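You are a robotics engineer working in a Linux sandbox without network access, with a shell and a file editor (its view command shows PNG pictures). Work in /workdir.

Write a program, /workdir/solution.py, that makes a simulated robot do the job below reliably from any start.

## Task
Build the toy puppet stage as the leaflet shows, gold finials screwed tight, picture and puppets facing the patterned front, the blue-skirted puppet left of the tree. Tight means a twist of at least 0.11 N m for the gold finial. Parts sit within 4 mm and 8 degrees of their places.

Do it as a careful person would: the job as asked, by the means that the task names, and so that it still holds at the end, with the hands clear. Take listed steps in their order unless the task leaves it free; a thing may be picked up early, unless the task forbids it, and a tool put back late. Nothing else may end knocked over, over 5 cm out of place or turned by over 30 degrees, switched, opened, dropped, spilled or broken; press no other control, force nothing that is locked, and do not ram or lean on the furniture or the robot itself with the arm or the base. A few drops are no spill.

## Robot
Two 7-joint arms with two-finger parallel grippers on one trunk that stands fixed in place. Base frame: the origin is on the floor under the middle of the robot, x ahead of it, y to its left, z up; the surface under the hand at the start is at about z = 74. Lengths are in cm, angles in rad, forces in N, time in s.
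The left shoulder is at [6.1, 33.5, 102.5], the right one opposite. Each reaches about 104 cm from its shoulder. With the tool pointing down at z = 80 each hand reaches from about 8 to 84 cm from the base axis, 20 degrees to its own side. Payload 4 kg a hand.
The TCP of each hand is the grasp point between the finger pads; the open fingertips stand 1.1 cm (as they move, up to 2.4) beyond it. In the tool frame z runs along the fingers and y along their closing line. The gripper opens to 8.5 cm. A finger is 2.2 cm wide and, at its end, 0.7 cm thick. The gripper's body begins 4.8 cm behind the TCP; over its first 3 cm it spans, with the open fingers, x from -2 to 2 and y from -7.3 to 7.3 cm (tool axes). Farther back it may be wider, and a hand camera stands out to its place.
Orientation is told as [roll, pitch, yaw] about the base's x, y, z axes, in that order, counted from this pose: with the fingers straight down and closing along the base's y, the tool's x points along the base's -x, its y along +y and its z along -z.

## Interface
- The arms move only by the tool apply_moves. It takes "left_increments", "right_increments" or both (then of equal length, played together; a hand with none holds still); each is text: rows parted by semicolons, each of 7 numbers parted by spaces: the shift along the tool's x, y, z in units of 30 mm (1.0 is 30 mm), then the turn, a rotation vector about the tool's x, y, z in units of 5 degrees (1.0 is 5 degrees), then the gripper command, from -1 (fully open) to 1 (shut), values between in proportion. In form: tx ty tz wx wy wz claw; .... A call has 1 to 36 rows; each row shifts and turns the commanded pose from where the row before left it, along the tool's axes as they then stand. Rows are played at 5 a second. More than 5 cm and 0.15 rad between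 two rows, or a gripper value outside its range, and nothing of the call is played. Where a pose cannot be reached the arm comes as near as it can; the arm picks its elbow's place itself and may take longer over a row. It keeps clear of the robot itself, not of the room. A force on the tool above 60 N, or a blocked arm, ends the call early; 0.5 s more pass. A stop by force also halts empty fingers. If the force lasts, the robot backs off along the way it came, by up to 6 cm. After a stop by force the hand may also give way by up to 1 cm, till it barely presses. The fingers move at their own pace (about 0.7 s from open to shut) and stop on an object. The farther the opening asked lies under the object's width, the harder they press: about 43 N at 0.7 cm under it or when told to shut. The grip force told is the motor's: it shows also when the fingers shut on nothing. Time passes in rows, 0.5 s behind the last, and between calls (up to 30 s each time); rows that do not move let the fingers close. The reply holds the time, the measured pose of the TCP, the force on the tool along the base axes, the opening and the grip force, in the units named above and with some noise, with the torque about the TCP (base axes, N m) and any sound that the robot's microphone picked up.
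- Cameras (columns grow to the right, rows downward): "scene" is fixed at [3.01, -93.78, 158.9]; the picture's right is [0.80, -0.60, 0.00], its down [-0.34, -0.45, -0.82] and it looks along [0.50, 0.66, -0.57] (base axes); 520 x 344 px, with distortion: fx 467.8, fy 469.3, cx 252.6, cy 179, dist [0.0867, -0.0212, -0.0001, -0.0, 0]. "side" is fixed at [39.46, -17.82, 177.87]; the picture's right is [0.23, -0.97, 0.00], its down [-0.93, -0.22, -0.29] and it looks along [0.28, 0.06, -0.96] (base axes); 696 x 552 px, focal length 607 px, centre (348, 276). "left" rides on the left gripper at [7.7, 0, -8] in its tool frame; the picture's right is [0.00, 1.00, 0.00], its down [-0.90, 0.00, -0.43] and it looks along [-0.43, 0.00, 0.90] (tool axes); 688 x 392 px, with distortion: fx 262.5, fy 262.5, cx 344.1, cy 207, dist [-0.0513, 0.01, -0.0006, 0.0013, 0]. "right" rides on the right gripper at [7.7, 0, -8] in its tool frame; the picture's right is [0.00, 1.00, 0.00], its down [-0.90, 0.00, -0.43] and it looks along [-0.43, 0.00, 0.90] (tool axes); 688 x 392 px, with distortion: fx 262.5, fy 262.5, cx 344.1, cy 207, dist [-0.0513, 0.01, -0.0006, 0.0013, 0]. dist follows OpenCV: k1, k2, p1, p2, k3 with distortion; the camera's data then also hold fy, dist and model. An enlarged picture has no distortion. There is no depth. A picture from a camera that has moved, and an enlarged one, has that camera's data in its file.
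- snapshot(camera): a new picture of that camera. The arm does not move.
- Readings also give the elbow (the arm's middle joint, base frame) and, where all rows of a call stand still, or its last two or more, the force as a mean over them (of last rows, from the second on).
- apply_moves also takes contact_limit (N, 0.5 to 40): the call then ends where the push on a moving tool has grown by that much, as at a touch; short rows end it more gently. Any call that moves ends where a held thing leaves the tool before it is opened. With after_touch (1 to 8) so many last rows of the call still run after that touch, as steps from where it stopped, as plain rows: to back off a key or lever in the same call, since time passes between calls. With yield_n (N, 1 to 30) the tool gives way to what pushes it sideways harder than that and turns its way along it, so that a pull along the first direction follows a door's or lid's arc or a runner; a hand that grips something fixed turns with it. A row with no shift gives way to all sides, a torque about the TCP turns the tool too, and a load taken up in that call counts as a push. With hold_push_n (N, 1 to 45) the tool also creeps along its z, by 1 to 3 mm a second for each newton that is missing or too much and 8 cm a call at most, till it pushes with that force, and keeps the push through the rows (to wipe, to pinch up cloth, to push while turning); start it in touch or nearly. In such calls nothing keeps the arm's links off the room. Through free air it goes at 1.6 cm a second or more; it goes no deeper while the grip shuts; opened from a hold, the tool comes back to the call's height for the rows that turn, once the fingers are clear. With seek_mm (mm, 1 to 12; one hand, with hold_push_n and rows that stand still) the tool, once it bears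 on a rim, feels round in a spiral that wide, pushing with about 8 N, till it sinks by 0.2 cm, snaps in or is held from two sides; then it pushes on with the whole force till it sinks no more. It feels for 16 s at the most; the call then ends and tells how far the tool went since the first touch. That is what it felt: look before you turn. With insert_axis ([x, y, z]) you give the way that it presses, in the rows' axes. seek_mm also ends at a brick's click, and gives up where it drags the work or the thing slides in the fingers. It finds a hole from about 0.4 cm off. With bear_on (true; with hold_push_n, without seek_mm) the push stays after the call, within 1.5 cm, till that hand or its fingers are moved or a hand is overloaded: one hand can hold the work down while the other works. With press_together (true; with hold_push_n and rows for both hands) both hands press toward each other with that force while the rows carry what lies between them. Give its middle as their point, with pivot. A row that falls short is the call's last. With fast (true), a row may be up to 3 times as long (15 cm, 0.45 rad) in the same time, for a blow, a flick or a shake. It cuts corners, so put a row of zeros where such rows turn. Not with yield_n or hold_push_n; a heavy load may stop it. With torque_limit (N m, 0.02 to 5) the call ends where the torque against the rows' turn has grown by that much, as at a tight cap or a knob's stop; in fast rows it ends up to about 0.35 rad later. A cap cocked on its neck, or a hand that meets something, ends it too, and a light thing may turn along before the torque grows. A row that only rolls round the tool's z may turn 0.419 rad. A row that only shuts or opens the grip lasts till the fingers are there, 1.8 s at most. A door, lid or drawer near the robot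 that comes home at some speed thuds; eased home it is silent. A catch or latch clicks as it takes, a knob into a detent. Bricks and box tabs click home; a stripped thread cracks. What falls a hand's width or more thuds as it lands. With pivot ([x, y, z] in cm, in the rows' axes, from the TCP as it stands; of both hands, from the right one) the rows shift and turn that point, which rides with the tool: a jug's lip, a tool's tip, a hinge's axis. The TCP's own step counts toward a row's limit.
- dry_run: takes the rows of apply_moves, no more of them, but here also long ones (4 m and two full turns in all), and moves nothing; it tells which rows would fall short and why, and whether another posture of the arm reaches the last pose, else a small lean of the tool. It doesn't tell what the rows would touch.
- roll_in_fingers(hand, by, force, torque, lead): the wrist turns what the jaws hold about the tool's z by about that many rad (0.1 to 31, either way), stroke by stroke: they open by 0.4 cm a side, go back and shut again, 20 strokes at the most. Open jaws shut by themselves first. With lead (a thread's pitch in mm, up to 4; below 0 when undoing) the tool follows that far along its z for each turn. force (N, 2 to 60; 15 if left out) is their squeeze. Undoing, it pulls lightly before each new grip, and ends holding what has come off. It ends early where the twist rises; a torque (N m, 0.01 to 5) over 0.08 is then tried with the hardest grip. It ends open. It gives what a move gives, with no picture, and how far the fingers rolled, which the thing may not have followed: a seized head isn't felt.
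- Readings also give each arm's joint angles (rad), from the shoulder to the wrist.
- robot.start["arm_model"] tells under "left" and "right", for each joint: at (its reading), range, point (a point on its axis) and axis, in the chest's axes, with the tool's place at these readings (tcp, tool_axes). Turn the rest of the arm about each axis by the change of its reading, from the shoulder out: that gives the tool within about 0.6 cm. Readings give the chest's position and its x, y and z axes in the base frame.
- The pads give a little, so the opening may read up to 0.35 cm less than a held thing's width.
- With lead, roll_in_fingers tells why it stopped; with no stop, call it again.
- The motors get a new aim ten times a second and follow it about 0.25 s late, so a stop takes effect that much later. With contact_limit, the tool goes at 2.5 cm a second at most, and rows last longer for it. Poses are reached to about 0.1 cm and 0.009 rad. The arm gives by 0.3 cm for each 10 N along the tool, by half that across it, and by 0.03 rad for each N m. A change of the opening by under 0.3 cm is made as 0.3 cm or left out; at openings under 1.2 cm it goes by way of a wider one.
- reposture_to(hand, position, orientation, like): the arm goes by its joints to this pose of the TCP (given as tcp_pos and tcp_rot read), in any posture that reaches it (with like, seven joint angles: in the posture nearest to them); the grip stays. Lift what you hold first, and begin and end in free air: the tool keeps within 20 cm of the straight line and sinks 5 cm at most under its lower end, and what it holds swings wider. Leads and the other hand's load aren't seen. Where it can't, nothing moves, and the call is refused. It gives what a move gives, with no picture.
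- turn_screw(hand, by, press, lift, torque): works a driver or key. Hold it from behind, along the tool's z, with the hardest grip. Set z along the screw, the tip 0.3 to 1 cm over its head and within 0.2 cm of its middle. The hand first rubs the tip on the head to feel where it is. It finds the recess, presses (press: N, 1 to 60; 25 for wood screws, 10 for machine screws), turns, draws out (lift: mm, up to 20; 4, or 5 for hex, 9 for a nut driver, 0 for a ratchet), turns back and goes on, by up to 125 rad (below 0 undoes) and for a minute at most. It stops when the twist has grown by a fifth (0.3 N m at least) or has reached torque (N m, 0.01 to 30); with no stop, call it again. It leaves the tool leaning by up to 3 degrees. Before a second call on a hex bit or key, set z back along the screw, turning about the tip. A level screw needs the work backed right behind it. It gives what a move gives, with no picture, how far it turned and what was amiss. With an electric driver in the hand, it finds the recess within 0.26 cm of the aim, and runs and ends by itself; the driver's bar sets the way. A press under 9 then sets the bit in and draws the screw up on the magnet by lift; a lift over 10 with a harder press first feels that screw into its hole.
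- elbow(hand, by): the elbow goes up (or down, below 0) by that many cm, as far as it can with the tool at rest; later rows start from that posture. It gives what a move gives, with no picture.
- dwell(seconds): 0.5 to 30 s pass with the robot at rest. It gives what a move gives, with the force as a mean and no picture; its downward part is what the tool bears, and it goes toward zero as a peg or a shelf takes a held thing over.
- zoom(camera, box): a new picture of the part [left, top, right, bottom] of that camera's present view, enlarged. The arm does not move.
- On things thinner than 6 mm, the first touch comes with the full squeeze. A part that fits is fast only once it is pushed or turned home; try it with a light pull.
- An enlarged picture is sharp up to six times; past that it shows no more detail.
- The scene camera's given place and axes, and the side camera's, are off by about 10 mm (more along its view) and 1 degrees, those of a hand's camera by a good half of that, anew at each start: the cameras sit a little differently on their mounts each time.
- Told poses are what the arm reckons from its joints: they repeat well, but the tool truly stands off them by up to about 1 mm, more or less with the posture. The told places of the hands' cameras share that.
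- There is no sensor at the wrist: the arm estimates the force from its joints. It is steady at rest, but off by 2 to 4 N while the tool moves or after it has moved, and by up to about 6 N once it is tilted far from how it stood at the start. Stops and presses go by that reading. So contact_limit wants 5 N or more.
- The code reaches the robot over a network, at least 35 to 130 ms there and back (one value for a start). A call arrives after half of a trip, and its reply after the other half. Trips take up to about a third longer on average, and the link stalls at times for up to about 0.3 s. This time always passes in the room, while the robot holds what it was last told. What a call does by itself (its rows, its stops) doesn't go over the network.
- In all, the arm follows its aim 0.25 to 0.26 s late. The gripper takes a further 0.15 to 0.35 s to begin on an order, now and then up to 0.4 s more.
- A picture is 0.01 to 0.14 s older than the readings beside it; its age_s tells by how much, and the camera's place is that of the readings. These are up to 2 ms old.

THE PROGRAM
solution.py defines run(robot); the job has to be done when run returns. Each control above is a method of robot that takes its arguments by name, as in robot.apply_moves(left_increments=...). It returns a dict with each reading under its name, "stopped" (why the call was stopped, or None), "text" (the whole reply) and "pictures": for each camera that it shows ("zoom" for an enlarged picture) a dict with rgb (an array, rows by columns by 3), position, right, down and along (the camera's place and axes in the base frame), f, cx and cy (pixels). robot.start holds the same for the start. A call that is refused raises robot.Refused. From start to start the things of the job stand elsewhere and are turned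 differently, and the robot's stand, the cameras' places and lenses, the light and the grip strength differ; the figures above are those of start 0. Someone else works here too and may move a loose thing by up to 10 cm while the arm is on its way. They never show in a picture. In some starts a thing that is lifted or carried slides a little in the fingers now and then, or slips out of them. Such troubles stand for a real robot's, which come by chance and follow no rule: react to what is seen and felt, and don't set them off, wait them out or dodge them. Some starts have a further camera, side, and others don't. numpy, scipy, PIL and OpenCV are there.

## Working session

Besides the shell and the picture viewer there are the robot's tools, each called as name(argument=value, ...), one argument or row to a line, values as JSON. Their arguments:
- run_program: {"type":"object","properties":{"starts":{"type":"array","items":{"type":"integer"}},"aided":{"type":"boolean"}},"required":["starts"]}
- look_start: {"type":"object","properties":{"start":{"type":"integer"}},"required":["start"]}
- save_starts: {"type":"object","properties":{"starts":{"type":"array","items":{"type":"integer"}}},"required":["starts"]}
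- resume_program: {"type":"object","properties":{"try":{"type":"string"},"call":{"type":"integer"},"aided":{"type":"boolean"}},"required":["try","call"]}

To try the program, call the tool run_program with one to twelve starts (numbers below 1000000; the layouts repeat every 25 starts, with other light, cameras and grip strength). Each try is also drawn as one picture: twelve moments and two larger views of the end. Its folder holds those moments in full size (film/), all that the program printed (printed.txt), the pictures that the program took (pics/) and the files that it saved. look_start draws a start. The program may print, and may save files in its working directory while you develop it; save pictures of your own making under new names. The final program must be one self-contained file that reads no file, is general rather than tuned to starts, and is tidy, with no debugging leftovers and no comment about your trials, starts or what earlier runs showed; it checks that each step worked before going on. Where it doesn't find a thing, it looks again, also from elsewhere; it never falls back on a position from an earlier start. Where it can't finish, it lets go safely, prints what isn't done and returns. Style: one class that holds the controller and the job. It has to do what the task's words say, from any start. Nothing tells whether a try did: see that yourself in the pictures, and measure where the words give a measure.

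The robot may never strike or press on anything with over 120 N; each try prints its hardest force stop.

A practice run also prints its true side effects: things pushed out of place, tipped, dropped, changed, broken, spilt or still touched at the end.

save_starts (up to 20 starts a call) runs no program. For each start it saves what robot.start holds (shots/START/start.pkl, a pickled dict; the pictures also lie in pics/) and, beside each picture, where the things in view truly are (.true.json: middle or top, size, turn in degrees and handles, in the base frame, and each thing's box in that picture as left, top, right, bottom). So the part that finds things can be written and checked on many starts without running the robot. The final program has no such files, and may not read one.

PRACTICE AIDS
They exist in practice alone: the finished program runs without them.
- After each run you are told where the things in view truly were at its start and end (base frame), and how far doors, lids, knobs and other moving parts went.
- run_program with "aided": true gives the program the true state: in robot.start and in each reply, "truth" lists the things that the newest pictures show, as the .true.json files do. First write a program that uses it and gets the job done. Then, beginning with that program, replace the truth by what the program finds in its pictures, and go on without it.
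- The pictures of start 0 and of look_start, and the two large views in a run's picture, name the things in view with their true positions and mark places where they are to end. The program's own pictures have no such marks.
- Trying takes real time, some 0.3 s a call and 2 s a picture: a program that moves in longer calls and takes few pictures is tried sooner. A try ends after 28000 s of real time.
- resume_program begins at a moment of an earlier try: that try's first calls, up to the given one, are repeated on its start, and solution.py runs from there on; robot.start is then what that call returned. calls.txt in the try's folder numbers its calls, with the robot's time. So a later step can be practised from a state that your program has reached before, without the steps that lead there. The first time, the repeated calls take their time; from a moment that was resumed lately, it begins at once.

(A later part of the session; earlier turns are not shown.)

```bash
cd /workdir/work; cat src/d_arm.py src/e_plan.py
```

```text
# ---------------------------------------------------------------------------- arm and hand

WIDEST = 8.5
CAMERA_AT = (7.7, 0, -8)
ROOMY = 4.0


def fingertip(opening):
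    """How far the fingertips stand beyond the TCP."""
    return np.sqrt(5.71 ** 2 - (opening / 2 - 0.49) ** 2) - 3.2


def hand_balls(opening):
    """The gripper, its camera and the wrist as balls (x, y, z, radius) in the tool frame."""
    lean = np.arcsin((np.clip(opening, 0, WIDEST) / 2 - 0.49) / 5.71)
    swing = np.array([np.sin(lean), np.cos(lean)]) * 5.71
    shut = 0.72 - lean
    inner, outer = np.array([1.27, -7.66]), np.array([3.06, -8.3])
    knee = outer + 3.17 * np.array([np.cos(shut - 0.12), np.sin(shut - 0.12)])
    tip, face = fingertip(opening), opening / 2
    chains = [((face + 0.35, tip - 0.35), (face + 0.35, tip - 3.4), 6, (-0.75, 0, 0.75), 0.35),
              ((face + 0.85, tip - 1.3), (face + 0.95, tip - 4.2), 4, (-0.3, 0.3), 0.55),
              (outer + swing, knee, 6, (-0.65, 0.65), 0.72),
              (inner + swing + (0.6, 0), inner + swing + (1, 0), 1, (-0.65, 0.65), 0.72),
              (inner + 0.85 * swing + (0.15, 0), inner, 5, (-1.4, 0, 1.4), 0.55),
              ((knee + outer) / 2, outer, 2, (-0.65, 0.65), 0.8)]
    balls = [(x, side * y, z, radius) for start, end, count, across, radius in chains
             for y, z in np.linspace(start, end, count) for x in across for side in SIDES]
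    balls += [(0, y, -6.9, 2.1) for y in (-1.6, 1.6)]
    balls += [(0, 0, z, 3.9) for z in (-11, -14, -17, -20)]
    balls += [(0, 0, z, 4.7) for z in (-24, -27.5, -31)]
    balls += [(x, y, -10.1, 2) for x in (-4.2, 5.5, 8.2) for y in (-0.8, 0.8)]
    balls += [(5.9, y, -15.2, 2.1) for y in (-2.8, 0, 2.8)]
    return np.array(balls)


def arm_of(model, chest):
    """An arm's joints as twists in the base frame, with its shoulder and its links' lengths."""
    axes, points = unit(np.array(model["axis"])) @ chest[:3, :3].T, place(chest, model["point"])
    twists = np.zeros((7, 4, 4))
    twists[:, :3, :3], twists[:, :3, 3] = np.cross(np.eye(3), axes[:, None]), np.cross(points, axes)
    rotation = Rotation.from_matrix(np.transpose(model["tool_axes"])).as_matrix()
    low, high = np.transpose(model["range"])
    arm = Record(at=np.array(model["at"]), low=low, high=high, twists=twists,
                 squares=twists @ twists, tool=chest @ pose(model["tcp"], rotation),
                 lines=np.stack([np.c_[points, np.ones(7)], np.c_[axes, np.zeros(7)]], 2))
    tool, points, axes = forward(arm, np.zeros(7))
    arm.upper, arm.lower, arm.hand = np.diff(np.r_[points[[1, 3, 5], 2], tool[2, 3]])
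    arm.shoulder, arm.reach = np.r_[points[0, :2], points[1, 2]], arm.upper + arm.lower - 0.5
    arm.signs, arm.stretched = np.sign(axes[range(7), [2, 1] * 3 + [2]]), tool[:3, :3]
    return arm


def forward(arm, joints):
    """The tool's pose, and a point and the direction of each joint's axis."""
    angles = (joints - arm.at)[:, None, None]
    steps = np.eye(4) + np.sin(angles) * arm.twists + (1 - np.cos(angles)) * arm.squares
    frames = np.array(list(itertools.accumulate(steps, np.matmul)))
    lines = frames @ arm.lines
    return frames[-1] @ arm.tool, lines[:, :3, 0], lines[:, :3, 1]


def wrist_of(arm, tools):
    """From the shoulder to the wrist."""
    return tools[..., :3, 3] - arm.hand * tools[..., :3, 2] - arm.shoulder


def within_reach(arm, tool):
    """The pose, drawn level toward the shoulder if the arm is too short for it."""
    wrist = wrist_of(arm, tool)
    spare = np.sqrt(max((arm.reach - 0.1) ** 2 - wrist[2] ** 2, 0)) - norm(wrist[:2])
    return shifted(tool, min(spare, 0) * unit(wrist * (1, 1, 0)))


def postures(arm, tool):
    """The joint angles that give a pose, with the elbow swung to various sides."""
    def angles(frames):
        return np.c_[np.arctan2(frames[:, 1, 2], frames[:, 0, 2]), np.arccos(frames[:, 2, 2]),
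                     np.arctan2(frames[:, 2, 1], -frames[:, 2, 0])]

    wrist = wrist_of(arm, tool)
    span, ahead = min(norm(wrist), arm.reach), unit(wrist)
    out = np.clip((arm.upper ** 2 - arm.lower ** 2 + span ** 2) / (2 * span), 0, arm.upper - 0.1)
    aside, swings = unit(np.cross(Z, ahead)), spaced(1.2, 0.15)[:, None]
    elbows = out * ahead + np.sqrt(arm.upper ** 2 - out ** 2) * (
        np.cos(swings) * np.cross(ahead, aside) + np.sin(swings) * aside)
    first, second = unit(elbows), unit(span * ahead - elbows)
    hinge = unit(np.cross(first, second))
    upper, lower = (np.stack([np.cross(hinge, link), hinge, link], 2) for link in (first, second))
    joints = np.c_[angles(upper), np.arccos((first * second).sum(1)),
                   angles(lower.transpose(0, 2, 1) @ tool[:3, :3] @ arm.stretched.T)]
    for first in (0, 4):
        flipped = joints.copy()
        flipped[:, first:first + 3] = joints[:, first:first + 3] * (1, -1, 1) + (np.pi, 0, np.pi)
        joints = np.vstack([joints, flipped])
    joints = (joints * arm.signs + np.pi) % (2 * np.pi) - np.pi
    return joints[((joints > arm.low + 0.12) & (joints < arm.high - 0.12)).all(1)]


def strain(arm, joints):
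    """A cost for postures near the joints' stops, twisted, or with the elbow swung out or back."""
    room = np.minimum(joints - arm.low, arm.high - joints)[..., [0, 1, 2, 4, 5, 6]]
    twisted = np.maximum(np.abs(joints[..., [0, 2, 4]]) - (1.4, 1.0, 1.3), 0)
    return ((10 * np.maximum(0.5 - room, 0) ** 2).sum(-1) + twisted ** 2 @ (2, 2, 0.3)
            + 2 * (np.sin(joints[..., 1]) * np.sin(joints[..., 2])) ** 2
            + 8 * np.maximum(0.4 - joints[..., 1], 0) ** 2)


def easiest(arm, tool):
    """The posture of least strain for a pose, or None."""
    options = postures(arm, tool)
    return options[strain(arm, options).argmin()] if len(options) else None


def follow(arm, joints, path):
    """The postures in which an arm follows a path with the least motion.

    None if a joint would come to its stop, or whirl round near a singular posture.
    """
    low = np.minimum(arm.low + 0.1, joints - 0.03)
    high = np.maximum(arm.high - 0.1, joints + 0.03)
    trail = []
    for goal in path:
        tool, points, axes = forward(arm, joints)
        error = np.r_[goal[:3, 3] - tool[:3, 3], 30 * turn_of(goal[:3, :3] @ tool[:3, :3].T)]
        slopes = np.c_[np.cross(axes, tool[:3, 3] - points), 30 * axes]
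        step = slopes @ np.linalg.solve(slopes.T @ slopes + 0.5 * np.eye(6), error)
        joints = joints + step
        joints[3] = max(joints[3], 0.15)
        if ((joints < low) | (joints > high)).any() or norm(error) > 8 or norm(step[::2]) > 0.3:
            return None
        trail.append(joints)
    return np.array(trail)


def link_balls(arm, joints):
    """The upper arm and the forearm as balls in the base frame."""
    points = forward(arm, joints)[1]
    return np.vstack([np.linspace([*arm.shoulder, 6], [*points[3], 7], 8),
                      np.linspace([*points[3], 6.5], [*points[5], 5.5], 7)[1:]])


def carried(balls, tools):
    """Balls of the tool frame at each of several poses of the tool."""
    tools = np.reshape(tools, (-1, 4, 4))
    centres = balls[:, :3] @ tools[:, :3, :3].transpose(0, 2, 1) + tools[:, None, :3, 3]
    return np.dstack([centres, np.tile(balls[:, 3], (len(tools), 1))])


def clearance(balls, parts):
    """For each set of balls, the least gap to the parts, up to what counts as roomy."""
    centres, radii = balls[..., :3].reshape(-1, 3), balls[..., 3].ravel()
    gaps = np.full(len(radii), ROOMY)
    for part in parts:
        local, form = place(inv(part.pose), centres), part.form
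        outside = np.maximum(form.low.min(0) - local, local - form.high.max(0)).max(1)
        near = outside - radii < gaps
        if near.any():
            gaps[near] = np.minimum(gaps[near], distance(form, local[near]) - radii[near])
    return gaps.reshape(balls.shape[:-1]).min(-1)


def ball_gap(balls, others):
    """For each set of balls, the least gap to some other balls."""
    spans = (balls[..., :3] ** 2).sum(-1)[..., None] + (others[:, :3] ** 2).sum(1)
    spans = np.sqrt(np.maximum(spans - 2 * balls[..., :3] @ others[:, :3].T, 0))
    return (spans - balls[..., 3:] - others[:, 3]).min((-1, -2))


def paced(path, gaps):
    """One pose a row along a path, slowly at its ends and where things are near."""
    lengths, angles = apart(path[:-1], path[1:])
    swept = lengths + 12 * angles
    from_end = np.minimum(np.cumsum(swept), np.cumsum(swept[::-1])[::-1])
    stride = np.minimum(1.2 + 1.1 * np.maximum(gaps[1:], 0), 0.8 + 0.6 * from_end)
    clock = np.r_[0, np.cumsum(np.max([swept / stride, lengths / 4.5, angles / 0.14], 0) + 1e-6)]
    marks = np.interp(np.linspace(0, clock[-1], int(clock[-1]) + 2)[1:], clock, range(len(path)))
    starts = np.minimum(marks.astype(int), len(path) - 2)
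    return [between(path[k], path[k + 1], mark - k) for k, mark in zip(starts, marks)]
# ------------------------------------------------------------------------------- handling

def pinches(kind, closings, width, points, tilts, bites, lowest=-np.inf, best=0):
    """Ways to pinch a part: tool poses in its frame, tilted from upright about the closing line.

    The fingertips reach a bite beyond a point, but no lower than `lowest`. The first closing
    line, point and bite and the tilt `best` are liked most.
    """
    grips = []
    for (c, closing), (p, point), (b, bite), tilt, side in itertools.product(
            enumerate(closings), enumerate(np.array(points, float)), enumerate(bites),
            sorted({*tilts, *np.negative(tilts)}), SIDES):
        angle = np.radians(tilt)
        along, across = turn(angle * closing) @ -Z, side * closing
        if abs(tilt) < 80:
            bite = min(bite, (point[2] - lowest - 1.1 * abs(np.sin(angle))) / np.cos(angle))
        tip = point + bite * along
        grips.append(Record(
            pose=pose(tip - fingertip(width) * along, np.c_[np.cross(across, along), across, along]),
            depth=np.clip(30 - cast(SHAPES[kind], tip - 30 * along, along[None])[0][0], 3, 8),
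            width=width, cost=abs(abs(tilt) - best) / 15 + c + 0.4 * p + 0.5 * b))
    return grips


def handling(tips, depth, grips, twins=1, hover=(0, 0, 3), short=0.0):
    """How a kind of part goes in.

    Its tips sink by `depth` into their mouths, or stop `short` of that. It looks the same in
    `twins` turns about z. It is measured at `hover` from where the tips meet the mouths.
    """
    return Record(tips=np.array(tips, float), depth=depth, grips=grips, twins=twins,
                  hover=np.array(hover, float), short=short)


def both_ends(y, z):
    return [(0, y, z), (0, -y, z)]


def puppet_handling(kind):
    return handling([(0, 0, -1.77)], 1.77,
                    pinches(kind, [Y], 1.85, [(0, 0, 6.7)], (0, 15, 30, 45), [1.4], 5.15))


HANDLING = {
    "post": handling([(0, 0, -1.7)], 1.7, pinches(
        "post", [Y, X], 2.0, [(0, 0, 9.5), (0, 0, 7), (0, 0, 12)], range(45, 136, 15), [1.8],
        best=45)),
    "backdrop": handling(both_ends(11.8, 0), 15, pinches(
        "backdrop", [X], 0.5, [(0, y, 14.8) for y in (0, 2, -2, 4, -4, 6, -6, 8, -8, 10, -10)],
        range(0, 61, 10), [3.8, 5, 6.2]), hover=(-3.5, 0, 1)),
    "gable": handling(both_ends(POST_AT[1], 0), 2.8, pinches(
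        "gable", [X], 1.3, [(0, 0, 3.7)], (0, 10, 20, 30, 40), [2], 1.85), twins=2),
    "finial": handling([(0, 0, 0)], 1.2, pinches(
        "finial", [Y], 2.5, [(0, 0, 1.4)], (0, 15, 30, 40, 50), [1], 0.3), twins=12, short=0.5),
    "trestle": handling([(0, 0, -1.7)], 1.7, pinches(
        "trestle", [Y], 1.4, [(0, 0, 2.3)], (0, 15, 30, 45), [2], 0.6), twins=2),
    "trunk": handling(both_ends(TRESTLE_AT[1], -1.35), 2.25, pinches(
        "trunk", [X], 3.3, [(0, 0, 0), (0, 3, 0), (0, -3, 0)], (0, 15, 30), [1.2], -1), twins=2),
    "tree": handling([(0, 0, -1.77)], 1.77, pinches(
        "tree", [X], 0.6, [(0, 0, 5.5)], (0, 15, 30, 45), [1.8])),
    "blue puppet": puppet_handling("blue puppet"), "red puppet": puppet_handling("red puppet"),
}

# The leaflet's steps: name, kind, place and turn on the floor, and what each tip goes into.
HALF_TURN = turn(np.pi * Z)
POSTS, TRESTLES = ("left post", "right post"), ("left trestle", "right trestle")
FINIALS = ("left finial", "right finial")
STEPS = [
    ("right post", "post", pose((POST_AT[0], -POST_AT[1], 0)), ["floor"]),
    ("left post", "post", pose((*POST_AT, 0), HALF_TURN), ["floor"]),
    ("backdrop", "backdrop", pose((POST_AT[0], 0, 0)), POSTS),
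    ("gable", "gable", pose((POST_AT[0], 0, 15)), POSTS),
    ("right finial", "finial", pose((POST_AT[0], -POST_AT[1], 16.6)), ["right post"]),
    ("left finial", "finial", pose((*POST_AT, 16.6)), ["left post"]),
    ("right trestle", "trestle", pose((TRESTLE_AT[0], -TRESTLE_AT[1], 0)), ["floor"]),
    ("left trestle", "trestle", pose((*TRESTLE_AT, 0)), ["floor"]),
    ("trunk", "trunk", pose((TRESTLE_AT[0], 0, 3.3)), TRESTLES),
    ("tree", "tree", pose((TRESTLE_AT[0], 0, 4.7)), ["trunk"]),
    ("blue puppet", "blue puppet", pose((TRESTLE_AT[0], FIGURE_STEP, 4.7)), ["trunk"]),
    ("red puppet", "red puppet", pose((TRESTLE_AT[0], -FIGURE_STEP, 4.7)), ["trunk"]),
]

# Where parts stand in their holders. The three figures may take their sockets in any order.
FIGURES = ("tree", "red puppet", "blue puppet")
FIGURE_SOCKETS = [pose((-4.8, y, 0)) for y in (8.5, 0, -8.5)]
PACKINGS = {
    "floor": [{}],
    "post holder": [{"right post": pose((5, -5, 0)), "left post": pose((5, 5, 0), HALF_TURN),
                     "right trestle": pose((-5, -5, 0)), "left trestle": pose((-5, 5, 0))}],
    "figure holder": [{"backdrop": pose((5.95, 0, -1.8)), **dict(zip(order, FIGURE_SOCKETS))}
                      for order in itertools.permutations(FIGURES)],
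}

# Room that the hands keep out of, from the floor's foot: the wall, and the cabinet with its fan.
ROOM = [block((36, 60), 150, (0, 150)), block((-17, 45), (61, 110), (0, 18)),
        block((-5, 36), (62, 110), (18, 65))]
TABLE = block((-26, 60), 150, (-10, 0))

# How far things may be from where they are thought to be: along and about a frame's axes.
SLIDING = (0.5, 0.5, 0.03, 0.001, 0.001, 0.06)
RESTING = (0.06, 0.06, 0.02, 0.001, 0.001, 0.003)
STANDING = (0.04, 0.04, 0.02, 0.003, 0.003, 0.01)
SWAYING = (0.03, 0.03, 0.02, 0.012, 0.012, 0.01)
CENTRING = (0.3, 0.3, 0.01, 0.001, 0.001, 0.001)
LOOSE = (0.3, 0.3, 0.3, 0.04, 0.04, 0.06)
PINCHED = (0.4, 0.15, 0.4, 0.005, 0.08, 0.005)

APPROACH_GAP, RELEASE_GAP = 1.2, 0.7  # beside each finger
TOUCH = 6  # N
CROSSED = 2.2  # the doubt that is left by two good lines of sight
LEAD = 1.0  # of a long part's first tip over its second
STROKE_STEP, SHORT_STROKE = 0.14, 3  # rad, steps
LIGHT, FIRM = 0.4, 0.75  # squeezes; the light one slips round a finial at about 0.2 N m
ATTEMPTS = 5
LOOKOUTS = [(0, 0, 0), (6, 10, 0), (6, -12, 0), (-4, 0, -8)]
TRIAL_OFFSETS = np.array([0 * X, 0 * X, X, -X, Y, -Y, *(1.4 * grid(SIDES, SIDES, [0]))]) * 0.07
```

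```bash
cd /workdir/work; sed -n 1,480p src/f_job.py
```

```text
# -------------------------------------------------------------------------------- the job

class StageBuilder:
    """Drives both arms and builds the stage. A step that goes wrong raises RuntimeError."""

    def __init__(self, robot):
        self.robot, self.state = robot, robot.start
        chest = pose(self.state["chest position"], np.transpose(self.state["chest axes"]))
        self.arms = {hand: arm_of(self.state["arm_model"][hand], chest) for hand in HANDS}
        self.jaws = dict.fromkeys(HANDS, WIDEST)
        self.held = dict.fromkeys(HANDS)
        self.mounts = {hand: np.eye(4) for hand in HANDS}
        self.bias = {hand: np.zeros(3) for hand in HANDS}
        self.lenses, self.grey = {}, {}
        for hand in HANDS:
            picture = self.state["pictures"][hand]
            mount = inv(self.tool(hand)) @ camera_of(picture)
            self.bias[hand] = picture["position"] - place(self.tool(hand), CAMERA_AT)
            self.lenses[hand] = Record(
                mount=pose(CAMERA_AT, mount[:3, :3]), f=picture["f"], cx=picture["cx"],
                cy=picture["cy"], size=np.array(picture["rgb"].shape[1::-1], float))
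        self.table = TABLE_Z
        self.room = [self.keep_out(block((30, 150), 150, (0, TABLE_Z + 21)), np.eye(4))]
        self.parts = {name: Record(name=name, kind=kind, seat=seat, supports=supports)
                      for name, kind, seat, supports in STEPS}
        for name in ("leaflet", *PACKINGS):
            self.parts[name] = Record(name=name, kind=name, seat=np.eye(4), supports=())
        for part in self.parts.values():
            vars(part).update(form=SHAPES[part.kind], use=HANDLING.get(part.kind), pose=None,
                              base=None, done=False, fit=0.0, seen=0.0, haunts=[],
                              packings=PACKINGS.get(part.name))

    @staticmethod
    def keep_out(corners, frame):
        return Record(form=shape([piece("black", corners)], 1), pose=frame)

    # ------------------------------------------------------------------------ what is where

    def tool(self, hand):
        rotation = Rotation.from_euler("xyz", self.state[hand + "_tcp_rot"]).as_matrix()
        return pose(self.state[hand + "_tcp_pos"] + self.bias[hand], rotation @ TOOL_DOWN)

    def joints(self, hand):
        return np.array(self.state[hand + "_joint angles"])

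    def camera(self, hand):
        return self.tool(hand) @ self.lenses[hand].mount @ self.mounts[hand]

    def known(self, without=None):
        return [part for part in self.parts.values()
                if part.pose is not None and part is not without]

    def holding(self, part):
        return next((hand for hand in HANDS if self.held[hand] is part), None)

    def group(self, base):
        """A board and the parts that stand in it."""
        return [part for part in self.known() if base.name in (part.name, part.base)]

    def load_balls(self, hand):
        """The hand and what it holds, as balls in the tool frame."""
        opening, part = self.state[hand + "_opening"], self.held[hand]
        balls = [hand_balls(width) for width in {opening, max(opening, self.jaws[hand])}]
        if part:
            balls.append(np.insert(place(part.in_hand, part.form.skin), 3, 0.1, axis=1))
        return np.vstack(balls)

    def bulk(self, hand):
        """A whole arm with its load, as a few large balls in the base frame."""
        balls = self.load_balls(hand)
        _, spread = np.unique((balls[:, :3] / 4).round(), axis=0, return_index=True)
        balls = np.vstack([balls[balls[:, 3] >= 2], balls[spread] * (1, 1, 1, 0) + (0, 0, 0, 2.5)])
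        return np.vstack([carried(balls, self.tool(hand))[0],
                          link_balls(self.arms[hand], self.joints(hand))])

    def robot_balls(self, hand):
        balls = carried(hand_balls(self.state[hand + "_opening"]), self.tool(hand))[0]
        return np.vstack([balls, link_balls(self.arms[hand], self.joints(hand))])

    # ------------------------------------------------------------------------------- moving

    def call(self, control, **arguments):
        self.state = reply = {**self.state, **getattr(self.robot, control)(**arguments)}
        for hand, part in self.held.items():
            if part and reply[hand + "_opening"] < 0.5 * part.grip.width:
                self.held[hand], part.pose = None, None
                raise RuntimeError(f"the {part.name} slipped out of the fingers")
            if part:
                part.pose = self.tool(hand) @ part.in_hand
        return reply

    def play(self, hand, poses, **limits):
        """Takes a hand through poses, one a row. Tells whether nothing stopped it."""
        claw = np.clip(1 - 2 * self.jaws[hand] / WIDEST, -1, 1)
        if poses:
            poses = line(self.tool(hand), poses[0], 4.9, 0.145) + poses[1:]
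        steps = [inv(here) @ there for here, there in zip([self.tool(hand), *poses], poses)]
        rows = [" ".join(f"{value:.5f}" for value in (*step[:3, 3] / 3,
                                                      *np.degrees(turn_of(step)) / 5, claw))
                for step in steps + [np.eye(4)]]
        for first in range(0, len(rows), 36):
            increments = {hand + "_increments": ";".join(rows[first:first + 36])}
            if self.call("apply_moves", **increments, **limits)["stopped"]:
                return False
        return True

    def set_jaws(self, hand, opening):
        self.jaws[hand] = opening
        self.play(hand, [])

    def slide(self, hand, goal, step=0.6):
        self.play(hand, line(self.tool(hand), goal, step, step / 12))

    def feel(self, hand, goal, step=0.4):
        """Goes straight and gently toward a pose. Tells whether it got there without a touch."""
        for _ in range(8):
            before = self.tool(hand)
            if self.play(hand, line(before, goal, step, step / 12), contact_limit=TOUCH):
                return True
            if apart(before, self.tool(hand))[0] < 0.25 + step:
                break
        return False

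    def settle(self, hand, goal, point, tolerance=0.025):
        """Nudges the tool until a point that rides with it stands where `goal` puts it."""
        local = place(inv(goal), point)
        for attempt in range(7):
            tool = self.tool(hand)
            error = point - place(tool, local)
            askew = apart(tool, goal)[1] > 0.009 + tolerance / 10 and attempt < 2
            if not askew and norm(error * (1, 1, 0.3)) < tolerance + 0.008 * attempt:
                return
            self.slide(hand, goal if askew else shifted(tool, error), 0.3)

    def ways(self, hand, goal):
        """Paths to a pose, quickest first: more or less raised and drawn back, and turning
        either the short way or as the joints would."""
        arm, start, joints = self.arms[hand], self.tool(hand), self.joints(hand)

        def laid(turning, vias):
            across = [pose(at, frame[:3, :3])
                      for at, frame in zip(np.linspace(*vias, len(turning)), turning)]
            path = line(start, across[0]) + across + line(across[-1], goal)
            return np.array([start, *(within_reach(arm, tool) for tool in path[:-1]), goal])

        ends = postures(arm, goal)
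        ends = ends[np.argsort(norm(ends - joints, axis=1) + 2 * strain(arm, ends))]
        corners, turnings = np.array([start[:3, 3], goal[:3, 3]]), [[start, *line(start, goal)]]
        for end in [*ends[:1], *ends[np.abs(ends - ends[:1])[:, 4:].max(1) > 2.5][:1]]:
            end = follow(arm, end, [goal] * 2)
            if end is not None:
                count = int(max(norm(end[-1] - joints) / 0.07, apart(start, goal)[0] / 1.5)) + 2
                turnings.append([forward(arm, q)[0] for q in np.linspace(joints, end[-1], count)])
        options = []
        for turning in turnings:
            trail = follow(arm, joints, laid(turning, corners))
            if trail is None:
                continue
            angle = apart(np.array(turning[1:]), np.array(turning[:-1]))[1].sum()
            for up, back in itertools.product((0, 4, 9, 15, 23, 32), (0, 7, 15, 26)):
                vias = np.c_[np.minimum(corners[:, 0], max(corners[:, 0].max() - back, 36)),
                             corners[:, 1], np.maximum(corners[:, 2], corners[:, 2].min() + up)]
                length = norm(vias - corners, axis=1).sum() + norm(vias[1] - vias[0])
                cost = (length + 18 * angle) / 22 + 2 * strain(arm, trail[-1])
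                if all(abs(cost - option[0]) > 0.02 for option in options):
                    options.append((cost, turning, vias))
            if strain(arm, trail[-1]) < 1:
                break
        for cost, turning, vias in sorted(options, key=lambda option: option[0]):
            yield cost, laid(turning, vias)

    def route(self, hand, goal, then=(), alone=False, margin=2.0):
        """A clear way to a pose from which the arm can go on through `then`, or None."""
        arm, load, other = self.arms[hand], self.load_balls(hand), self.bulk(OTHER[hand])
        obstacles, setbacks = self.known(self.held[hand]) + self.room, 0
        for cost, path in self.ways(hand, goal):
            balls = carried(load, path)
            gaps = clearance(balls, obstacles)
            if not alone:
                gaps = np.minimum(gaps, ball_gap(balls[:, ::3], other) - 2)
            if gaps[-1] < 0.3 or setbacks > 4:
                return None
            lengths, angles = apart(path[:-1], path[1:])
            gone = np.r_[0, np.cumsum(lengths + 12 * angles)]
            needed = np.minimum(gaps[0] + gone / 8, gaps[-1] + (gone[-1] - gone) / 8)
            if (gaps < np.minimum(margin, needed - 0.3)).any():
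                continue
            setbacks += 1
            trail = follow(arm, self.joints(hand), [*path, *then])
            if trail is None or strain(arm, trail).max() > strain(arm, trail[0]) + 6:
                continue
            links = np.array([link_balls(arm, joints) for joints in [*trail[::3], trail[-1]]])
            link_gaps = ball_gap(links, other)
            if clearance(links, obstacles).min() > margin and (
                    alone or link_gaps.min() > min(3, link_gaps[0] - 0.5)):
                hand_gaps = ball_gap(carried(load[::3], [*path, *then]), other)
                apartness = min(link_gaps.min(), hand_gaps.min())
                return Record(cost=cost + 0.4 * max(12 - apartness, 0), poses=paced(path, gaps),
                              strain=strain(arm, trail[-1]), apartness=apartness)
        return None

    def best_route(self, hand, goals, alone=False, **conditions):
        """The cheapest route to one of several (cost, pose) goals."""
        arm, start, other = self.arms[hand], self.tool(hand), self.bulk(OTHER[hand])
        least = [cost + np.dot(apart(start, goal), (1, 18)) / 22 for cost, goal in goals]
        best, tried = None, 0
        for k in np.argsort(least):
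            if best and (least[k] > best.cost or tried > 7) or tried > 30:
                break
            cost, goal = goals[k]
            end = easiest(arm, goal)
            if end is None or best and least[k] + 2 * strain(arm, end) > best.cost:
                continue
            if alone or ball_gap(link_balls(arm, end), other) > 4:
                route, tried = self.route(hand, goal, alone=alone, **conditions), tried + 1
                if route and (not best or route.cost + cost < best.cost):
                    best, route.cost = route, route.cost + cost
        return best

    def ease(self, hand):
        """Raises an elbow that has drifted out to one side."""
        arm, joints = self.arms[hand], self.joints(hand)
        options = postures(arm, self.tool(hand))
        options = np.vstack([joints, options[np.abs(options - joints).max(1) < 1.8]])
        best = options[strain(arm, options).argmin()]
        rise = forward(arm, best)[1][3, 2] - forward(arm, joints)[1][3, 2]
        if strain(arm, best) < strain(arm, joints) - 0.3 and rise > 1:
            self.call("elbow", hand=hand, by=float(rise))

    def travel(self, hand, goals, then=(), right_of_way=True, needed=True):
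        """Takes a hand to one of several goals; with the right of way, the other makes room."""
        for margin, afresh in ((2.0, False), (1.2, False), (0.6, True), (0.6, False)):
            if afresh and not needed:
                return False
            if afresh:
                self.unwind(hand, goals)
            self.ease(hand)
            route = right_of_way and self.best_route(hand, goals, True, then=then, margin=margin)
            if route and route.apartness < 6:
                route = self.park(OTHER[hand])
            route = route or self.best_route(hand, goals, then=then, margin=margin)
            if route and (margin < 1 or route.strain < 4) and self.drive(hand, route):
                return True
        raise RuntimeError(f"the {hand} hand has no clear way")

    def drive(self, hand, route):
        """Follows a route. Tells whether the arm came to its end."""
        if not self.play(hand, route.poses):
            raise RuntimeError(f"the {hand} hand was held up on its way")
        return np.dot(apart(self.tool(hand), route.poses[-1]), (1, 15)) < 1.5

    def park(self, hand):
        """Takes a hand up and out to its own side."""
        arm = self.arms[hand]
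        wrist = arm.shoulder + (48, 12 * np.sign(arm.shoulder[1]), 34)
        goals = [(6 * tilt, pose(wrist, turn(yaw * Z) @ turn(tilt * X) @ turn(roll * Z) @ TOOL_DOWN)
                  @ pose(arm.hand * Z))
                 for tilt, yaw, roll in np.vstack([grid([0], [0], spaced(3, 0.5)),
                                                   grid([0.7, 1.4], spaced(3, 1), spaced(3, 1))])]
        for margin in (2.0, 1.2, 0.6):
            self.ease(hand)
            route = self.best_route(hand, goals, margin=margin)
            if route and self.drive(hand, route):
                return
        raise RuntimeError(f"the {hand} hand has no clear way back")

    def unwind(self, hand, goals):
        """Parks a hand and there turns the joints into a fresh posture that suits its goal."""
        arm = self.arms[hand]
        ends = (easiest(arm, goal) for _, goal in sorted(goals, key=lambda entry: entry[0]))
        joints = next((end for end in ends if end is not None), None)
        if joints is None:
            raise RuntimeError(f"the {hand} hand cannot reach that far")
        self.park(hand)
        joints[:4] = easiest(arm, pose(arm.shoulder + (48, 0, 1), TOOL_DOWN))[:4] * (0, 1, 0, 1)
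        tool = forward(arm, joints)[0]
        self.call("reposture_to", hand=hand, position=tool[:3, 3].tolist(), like=joints.tolist(),
                  orientation=Rotation.from_matrix(tool[:3, :3] @ TOOL_DOWN).as_euler("xyz").tolist())

    # ------------------------------------------------------------------------------ looking

    def photo(self, hand, points=None):
        """An enlarged picture of some points, or of all that a hand's camera sees."""
        lens = self.lenses[hand]
        half = middle = lens.size / 2
        if points is not None:
            view = Record(pose=self.camera(hand), **vars(lens))
            spots = np.clip(np.transpose(project(view, points)[:2]), 0, lens.size)
            half = half * np.clip((np.ptp(spots, axis=0) / lens.size).max() * 1.15 + 0.04, 1 / 6, 1)
            middle = np.clip((spots.min(0) + spots.max(0)) / 2, half, lens.size - half)
        box = np.r_[middle - half, middle + half].tolist()
        picture = self.call("zoom", camera=hand, box=box)["pictures"]["zoom"]
        view = Record(hand=hand, pose=camera_of(picture) @ self.mounts[hand], f=picture["f"],
                      cx=picture["cx"], cy=picture["cy"], maps=None)
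        view.cover = robot_cover(view, np.vstack([self.robot_balls(side) for side in HANDS]),
                                 picture["rgb"].shape[:2])
        if hand not in self.grey:
            self.grey[hand] = table_grey(view, picture["rgb"])
        view.image = np.float32(picture["rgb"] / self.grey[hand])
        return view

    def visible(self, eye, marks, balls):
        """How much a camera would see of a tip or of its mouth, whichever is less."""
        clear = ball_depth(eye, unit(marks - eye), balls) > norm(marks - eye, axis=1)
        clear &= ~blocked(eye, marks, self.known(), 1.3)
        return min(clear[:-6].mean(), clear[-6:].mean())

    def aimed(self, hand, eye, target, roll):
        """The tool pose that has a target in the clear part of the camera's view."""
        ahead = unit(target - eye)
        right = unit(np.cross(Z, ahead))
        rotation = np.c_[right, np.cross(ahead, right), ahead] @ turn(roll * Z) @ turn(-0.17 * X)
        return pose(eye, rotation) @ inv(self.lenses[hand].mount)

    def watch(self, hand, marks, earlier, needed):
        """Takes a hand to where it sees some marks, across the earlier lines of sight."""
        arm, target = self.arms[hand], marks.mean(0)
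        self.jaws[hand] = WIDEST
        balls, goals = self.robot_balls(OTHER[hand]), []
        beside = wrist_of(arm, self.tool(OTHER[hand]))[1]
        for azimuth, rise, span in grid(np.arange(24) * np.pi / 12, (0.25, 0.5, 0.75), (30, 40, 52)):
            sight = turn(azimuth * Z) @ (np.cos(rise), 0, np.sin(rise))
            eye = target + span * sight
            if norm(eye - arm.shoulder) > arm.reach + 15 or any(sight @ old > 0.93 for old in earlier):
                continue
            tools = np.array([self.aimed(hand, eye, target, roll) for roll in spaced(2.8, 0.7)])
            wrists = wrist_of(arm, tools)
            spans, aside = norm(wrists, axis=1), (wrists[:, 1] - beside) * np.sign(arm.shoulder[1])
            tools = tools[(spans > 34) & (spans < arm.reach - 2) & (aside > 10) & (wrists[:, 0] > 8)]
            seen = len(tools) and self.visible(eye, marks, balls)
            if seen > 0.3:
                cost = (10 * doubt([*earlier, sight]) * bool(earlier) + 25 * (1 - seen) + span / 6
                        + 4 * abs(rise - 0.5))
                goals += [(cost, tool) for tool in tools]
        if goals:
            balls = carried(hand_balls(WIDEST)[::3], [tool for _, tool in goals])
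            gaps = np.minimum(clearance(balls, self.known() + self.room),
                              ball_gap(balls, self.bulk(OTHER[hand])) - 4)
            goals = [goal for goal, gap in zip(goals, gaps) if gap > 3]
        return bool(goals) and self.travel(hand, goals, right_of_way=False, needed=needed)

    def overlook(self, shift=(0, 0, 0)):
        """Wide pictures from above the table's front edge, one with each free hand."""
        hands = [hand for hand in HANDS if not self.held[hand]]
        for hand in hands:
            self.jaws[hand] = WIDEST
            eye = np.add((38, 15 if hand == "left" else -35, self.table + 46), shift)
            self.travel(hand, [(8 * abs(roll), self.aimed(hand, eye, eye + (28, 0, -46), roll))
                               for roll in spaced(0.6, 0.15)])
        return [self.photo(hand) for hand in hands]

    def corners(self, part):
        return place(part.pose, part.form.corners)

    def guesses(self, part, frames, views, reach):
        """Fitted copies of a resting part, each searched for round a pose; the best first."""
        form, found = part.form, []
        shifts = grid(*[spaced(reach, form.grain)] * 2, [0])
        for frame in frames:
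            turned = [about(place(frame, form.middle), yaw * np.pi / form.turns * Z) @ frame
                      for yaw in spaced(2, 1)]
            frame = match(form, views, turned, shifts, Z)[1]
            found.append(trial(part, frame, (pose(place(frame, form.middle)), SLIDING), views,
                               self.known(), (1.2, 0.6)))
        return sorted(found, key=lambda guess: -guess.score)

    def confirm(self, base, views):
        """Measures a thing, with all that stands in it, in closer pictures than some wide ones.
        Forgets it if it is not there."""
        group = self.group(base)
        corners = np.vstack([self.corners(item) for item in group])
        fit([(group, pose(place(base.pose, base.form.middle)), SLIDING)],
            [self.photo(view.hand, corners) for view in views], self.known(), (1.0, 0.45, 0.2))
        if borne_out(group) < 0.4:
            self.forget(base)

    def search(self, part, views):
        """Looks for a part on the free parts of the table, and where it has stood before."""
        form = part.form
        places = grid(np.arange(40, 96), np.arange(-66, 44), [self.table])
        free = clearance(np.insert(places + Z, 3, 0, axis=1)[:, None], self.known()) > 0.8
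        frames = likely_places(form, views, pose(-form.low[:, 2].min() * Z), places[free], 3)
        for guess in self.guesses(part, frames + part.haunts, views, 1.5 + 0.12 * form.radius):
            if part.pose is None and guess.score > 1.1:
                part.pose = guess.pose
                if part.packings:
                    self.orient(part, views)
                self.confirm(part, views)

    def forget(self, part):
        for item in self.group(part):
            item.pose = item.base = None

    def missing(self):
        """The things whose places are not known, but for those that stand in a board."""
        packed = [name for board in PACKINGS for name in self.parts[board].packings[0]]
        return [part for part in self.parts.values() if part.pose is None and part.name not in packed]

    def find(self, parts):
        """Searches for things, from further lookouts if need be."""
        for shift in LOOKOUTS:
            parts = [part for part in parts if part.pose is None]
            views = self.overlook(shift) if parts else []
            for part in parts:
                self.search(part, views)

    @staticmethod
    def need(*parts):
        if any(part.pose is None for part in parts):
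            raise RuntimeError("not found: " + ", ".join(p.name for p in parts if p.pose is None))

    def orient(self, board, views):
        """Decides which way round a board lies and what stands where in it."""
        options = []
        for quarter in range(4):
            frame = board.pose @ pose(rotation=turn(quarter * np.pi / 2 * Z))
            guess, scores = trial(board, frame, (frame, SLIDING), views, self.known(), (1.2, 0.6)), {}
            for packing in board.packings:
                keys = [(name, socket.tobytes()) for name, socket in packing.items()]
                for (name, socket), key in zip(packing.items(), keys):
                    if key not in scores:
                        form, frame = self.parts[name].form, guess.pose @ socket
                        looks = [template(form, frame, view, guess.pose[2, 3]) for view in views]
                        scores[key] = agreement(views, looks, copies(
                            frame, grid(spaced(1, 0.33), spaced(1, 0.33), [0]))).max()
                options.append((guess.score + 0.02 * guess.pose[0, 0] + sum(map(scores.get, keys)),
                                guess.pose, packing))
        _, board.pose, packing = max(options, key=lambda option: option[0])
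        board.packings = [dict(packing)]
        self.tidy(board)

    def tidy(self, board):
        """Takes a board to lie level, with all its parts straight in it. Gives that group."""
        board.pose = upright(board.pose)
        board.pose[2, 3] = self.table + BOARD_HEIGHT[board.name]
        for name, socket in board.packings[0].items():
            self.parts[name].pose, self.parts[name].base = board.pose @ socket, board.name
        return self.group(board)

    def calibrate(self, floor):
        """Measures how the cameras sit on the hands, from pictures of the floor."""
        views = [self.photo(hand, self.corners(floor)) for hand in HANDS]
        for hand, side in zip(HANDS, SIDES):
            for offset, roll in (((-14, 12 * side, 36), -1.2 * side),
                                 ((-18, 0, 36), np.pi), ((-28, 16 * side, 34), 1.4 * side)):
                eye = floor.pose[:3, 3] + offset
                self.travel(hand, [(8 * abs(more), self.aimed(hand, eye, floor.pose[:3, 3],
                                                              roll + more))
                                   for more in spaced(0.6, 0.3)])
                views.append(self.photo(hand, self.corners(floor)))
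            self.park(hand)
        for reaches in ((1.6, 1.0, 0.5), (0.4, 0.2)):
            fit([([floor], floor.pose, (1, 1, 0.1, 0.001, 0.001, 0.06))], views, [floor], reaches,
                self.mounts)
        if floor.fit < 0.4:
            raise RuntimeError("the cameras could not be measured against the floor")

    def survey(self):
        floor, finials = self.parts["floor"], [self.parts[name] for name in FINIALS]
        self.find([floor])
        self.need(floor)
        self.calibrate(floor)
        self.table = floor.pose[2, 3] - BOARD_HEIGHT["floor"]
        self.find(sorted(self.missing(), key=lambda part: -part.form.radius))
        self.need(*(part for part in self.parts.values() if part.name != "leaflet"))
        for part, frame in zip(finials, sorted((item.pose for item in finials),
                                               key=lambda frame: -frame[1, 3])):
            part.pose = frame
        foot = pose((*floor.pose[:2, 3], self.table), turn(np.arctan(np.tan(heading(floor.pose))) * Z))
        self.room = [self.keep_out(corners, foot) for corners in (TABLE, *ROOM)]

    # ------------------------------------------------------------------------------ picking

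    def mouths(self, part):
        """Where a part's tips go in, by the measured poses of what takes them."""
        supports = [self.parts[name] for name in part.supports]
        return np.array([place(item.pose @ inv(item.seat) @ part.seat, tip + part.use.depth * Z)
                         for item, tip in zip(supports, part.use.tips)])

    def entry(self, part, spin):
```

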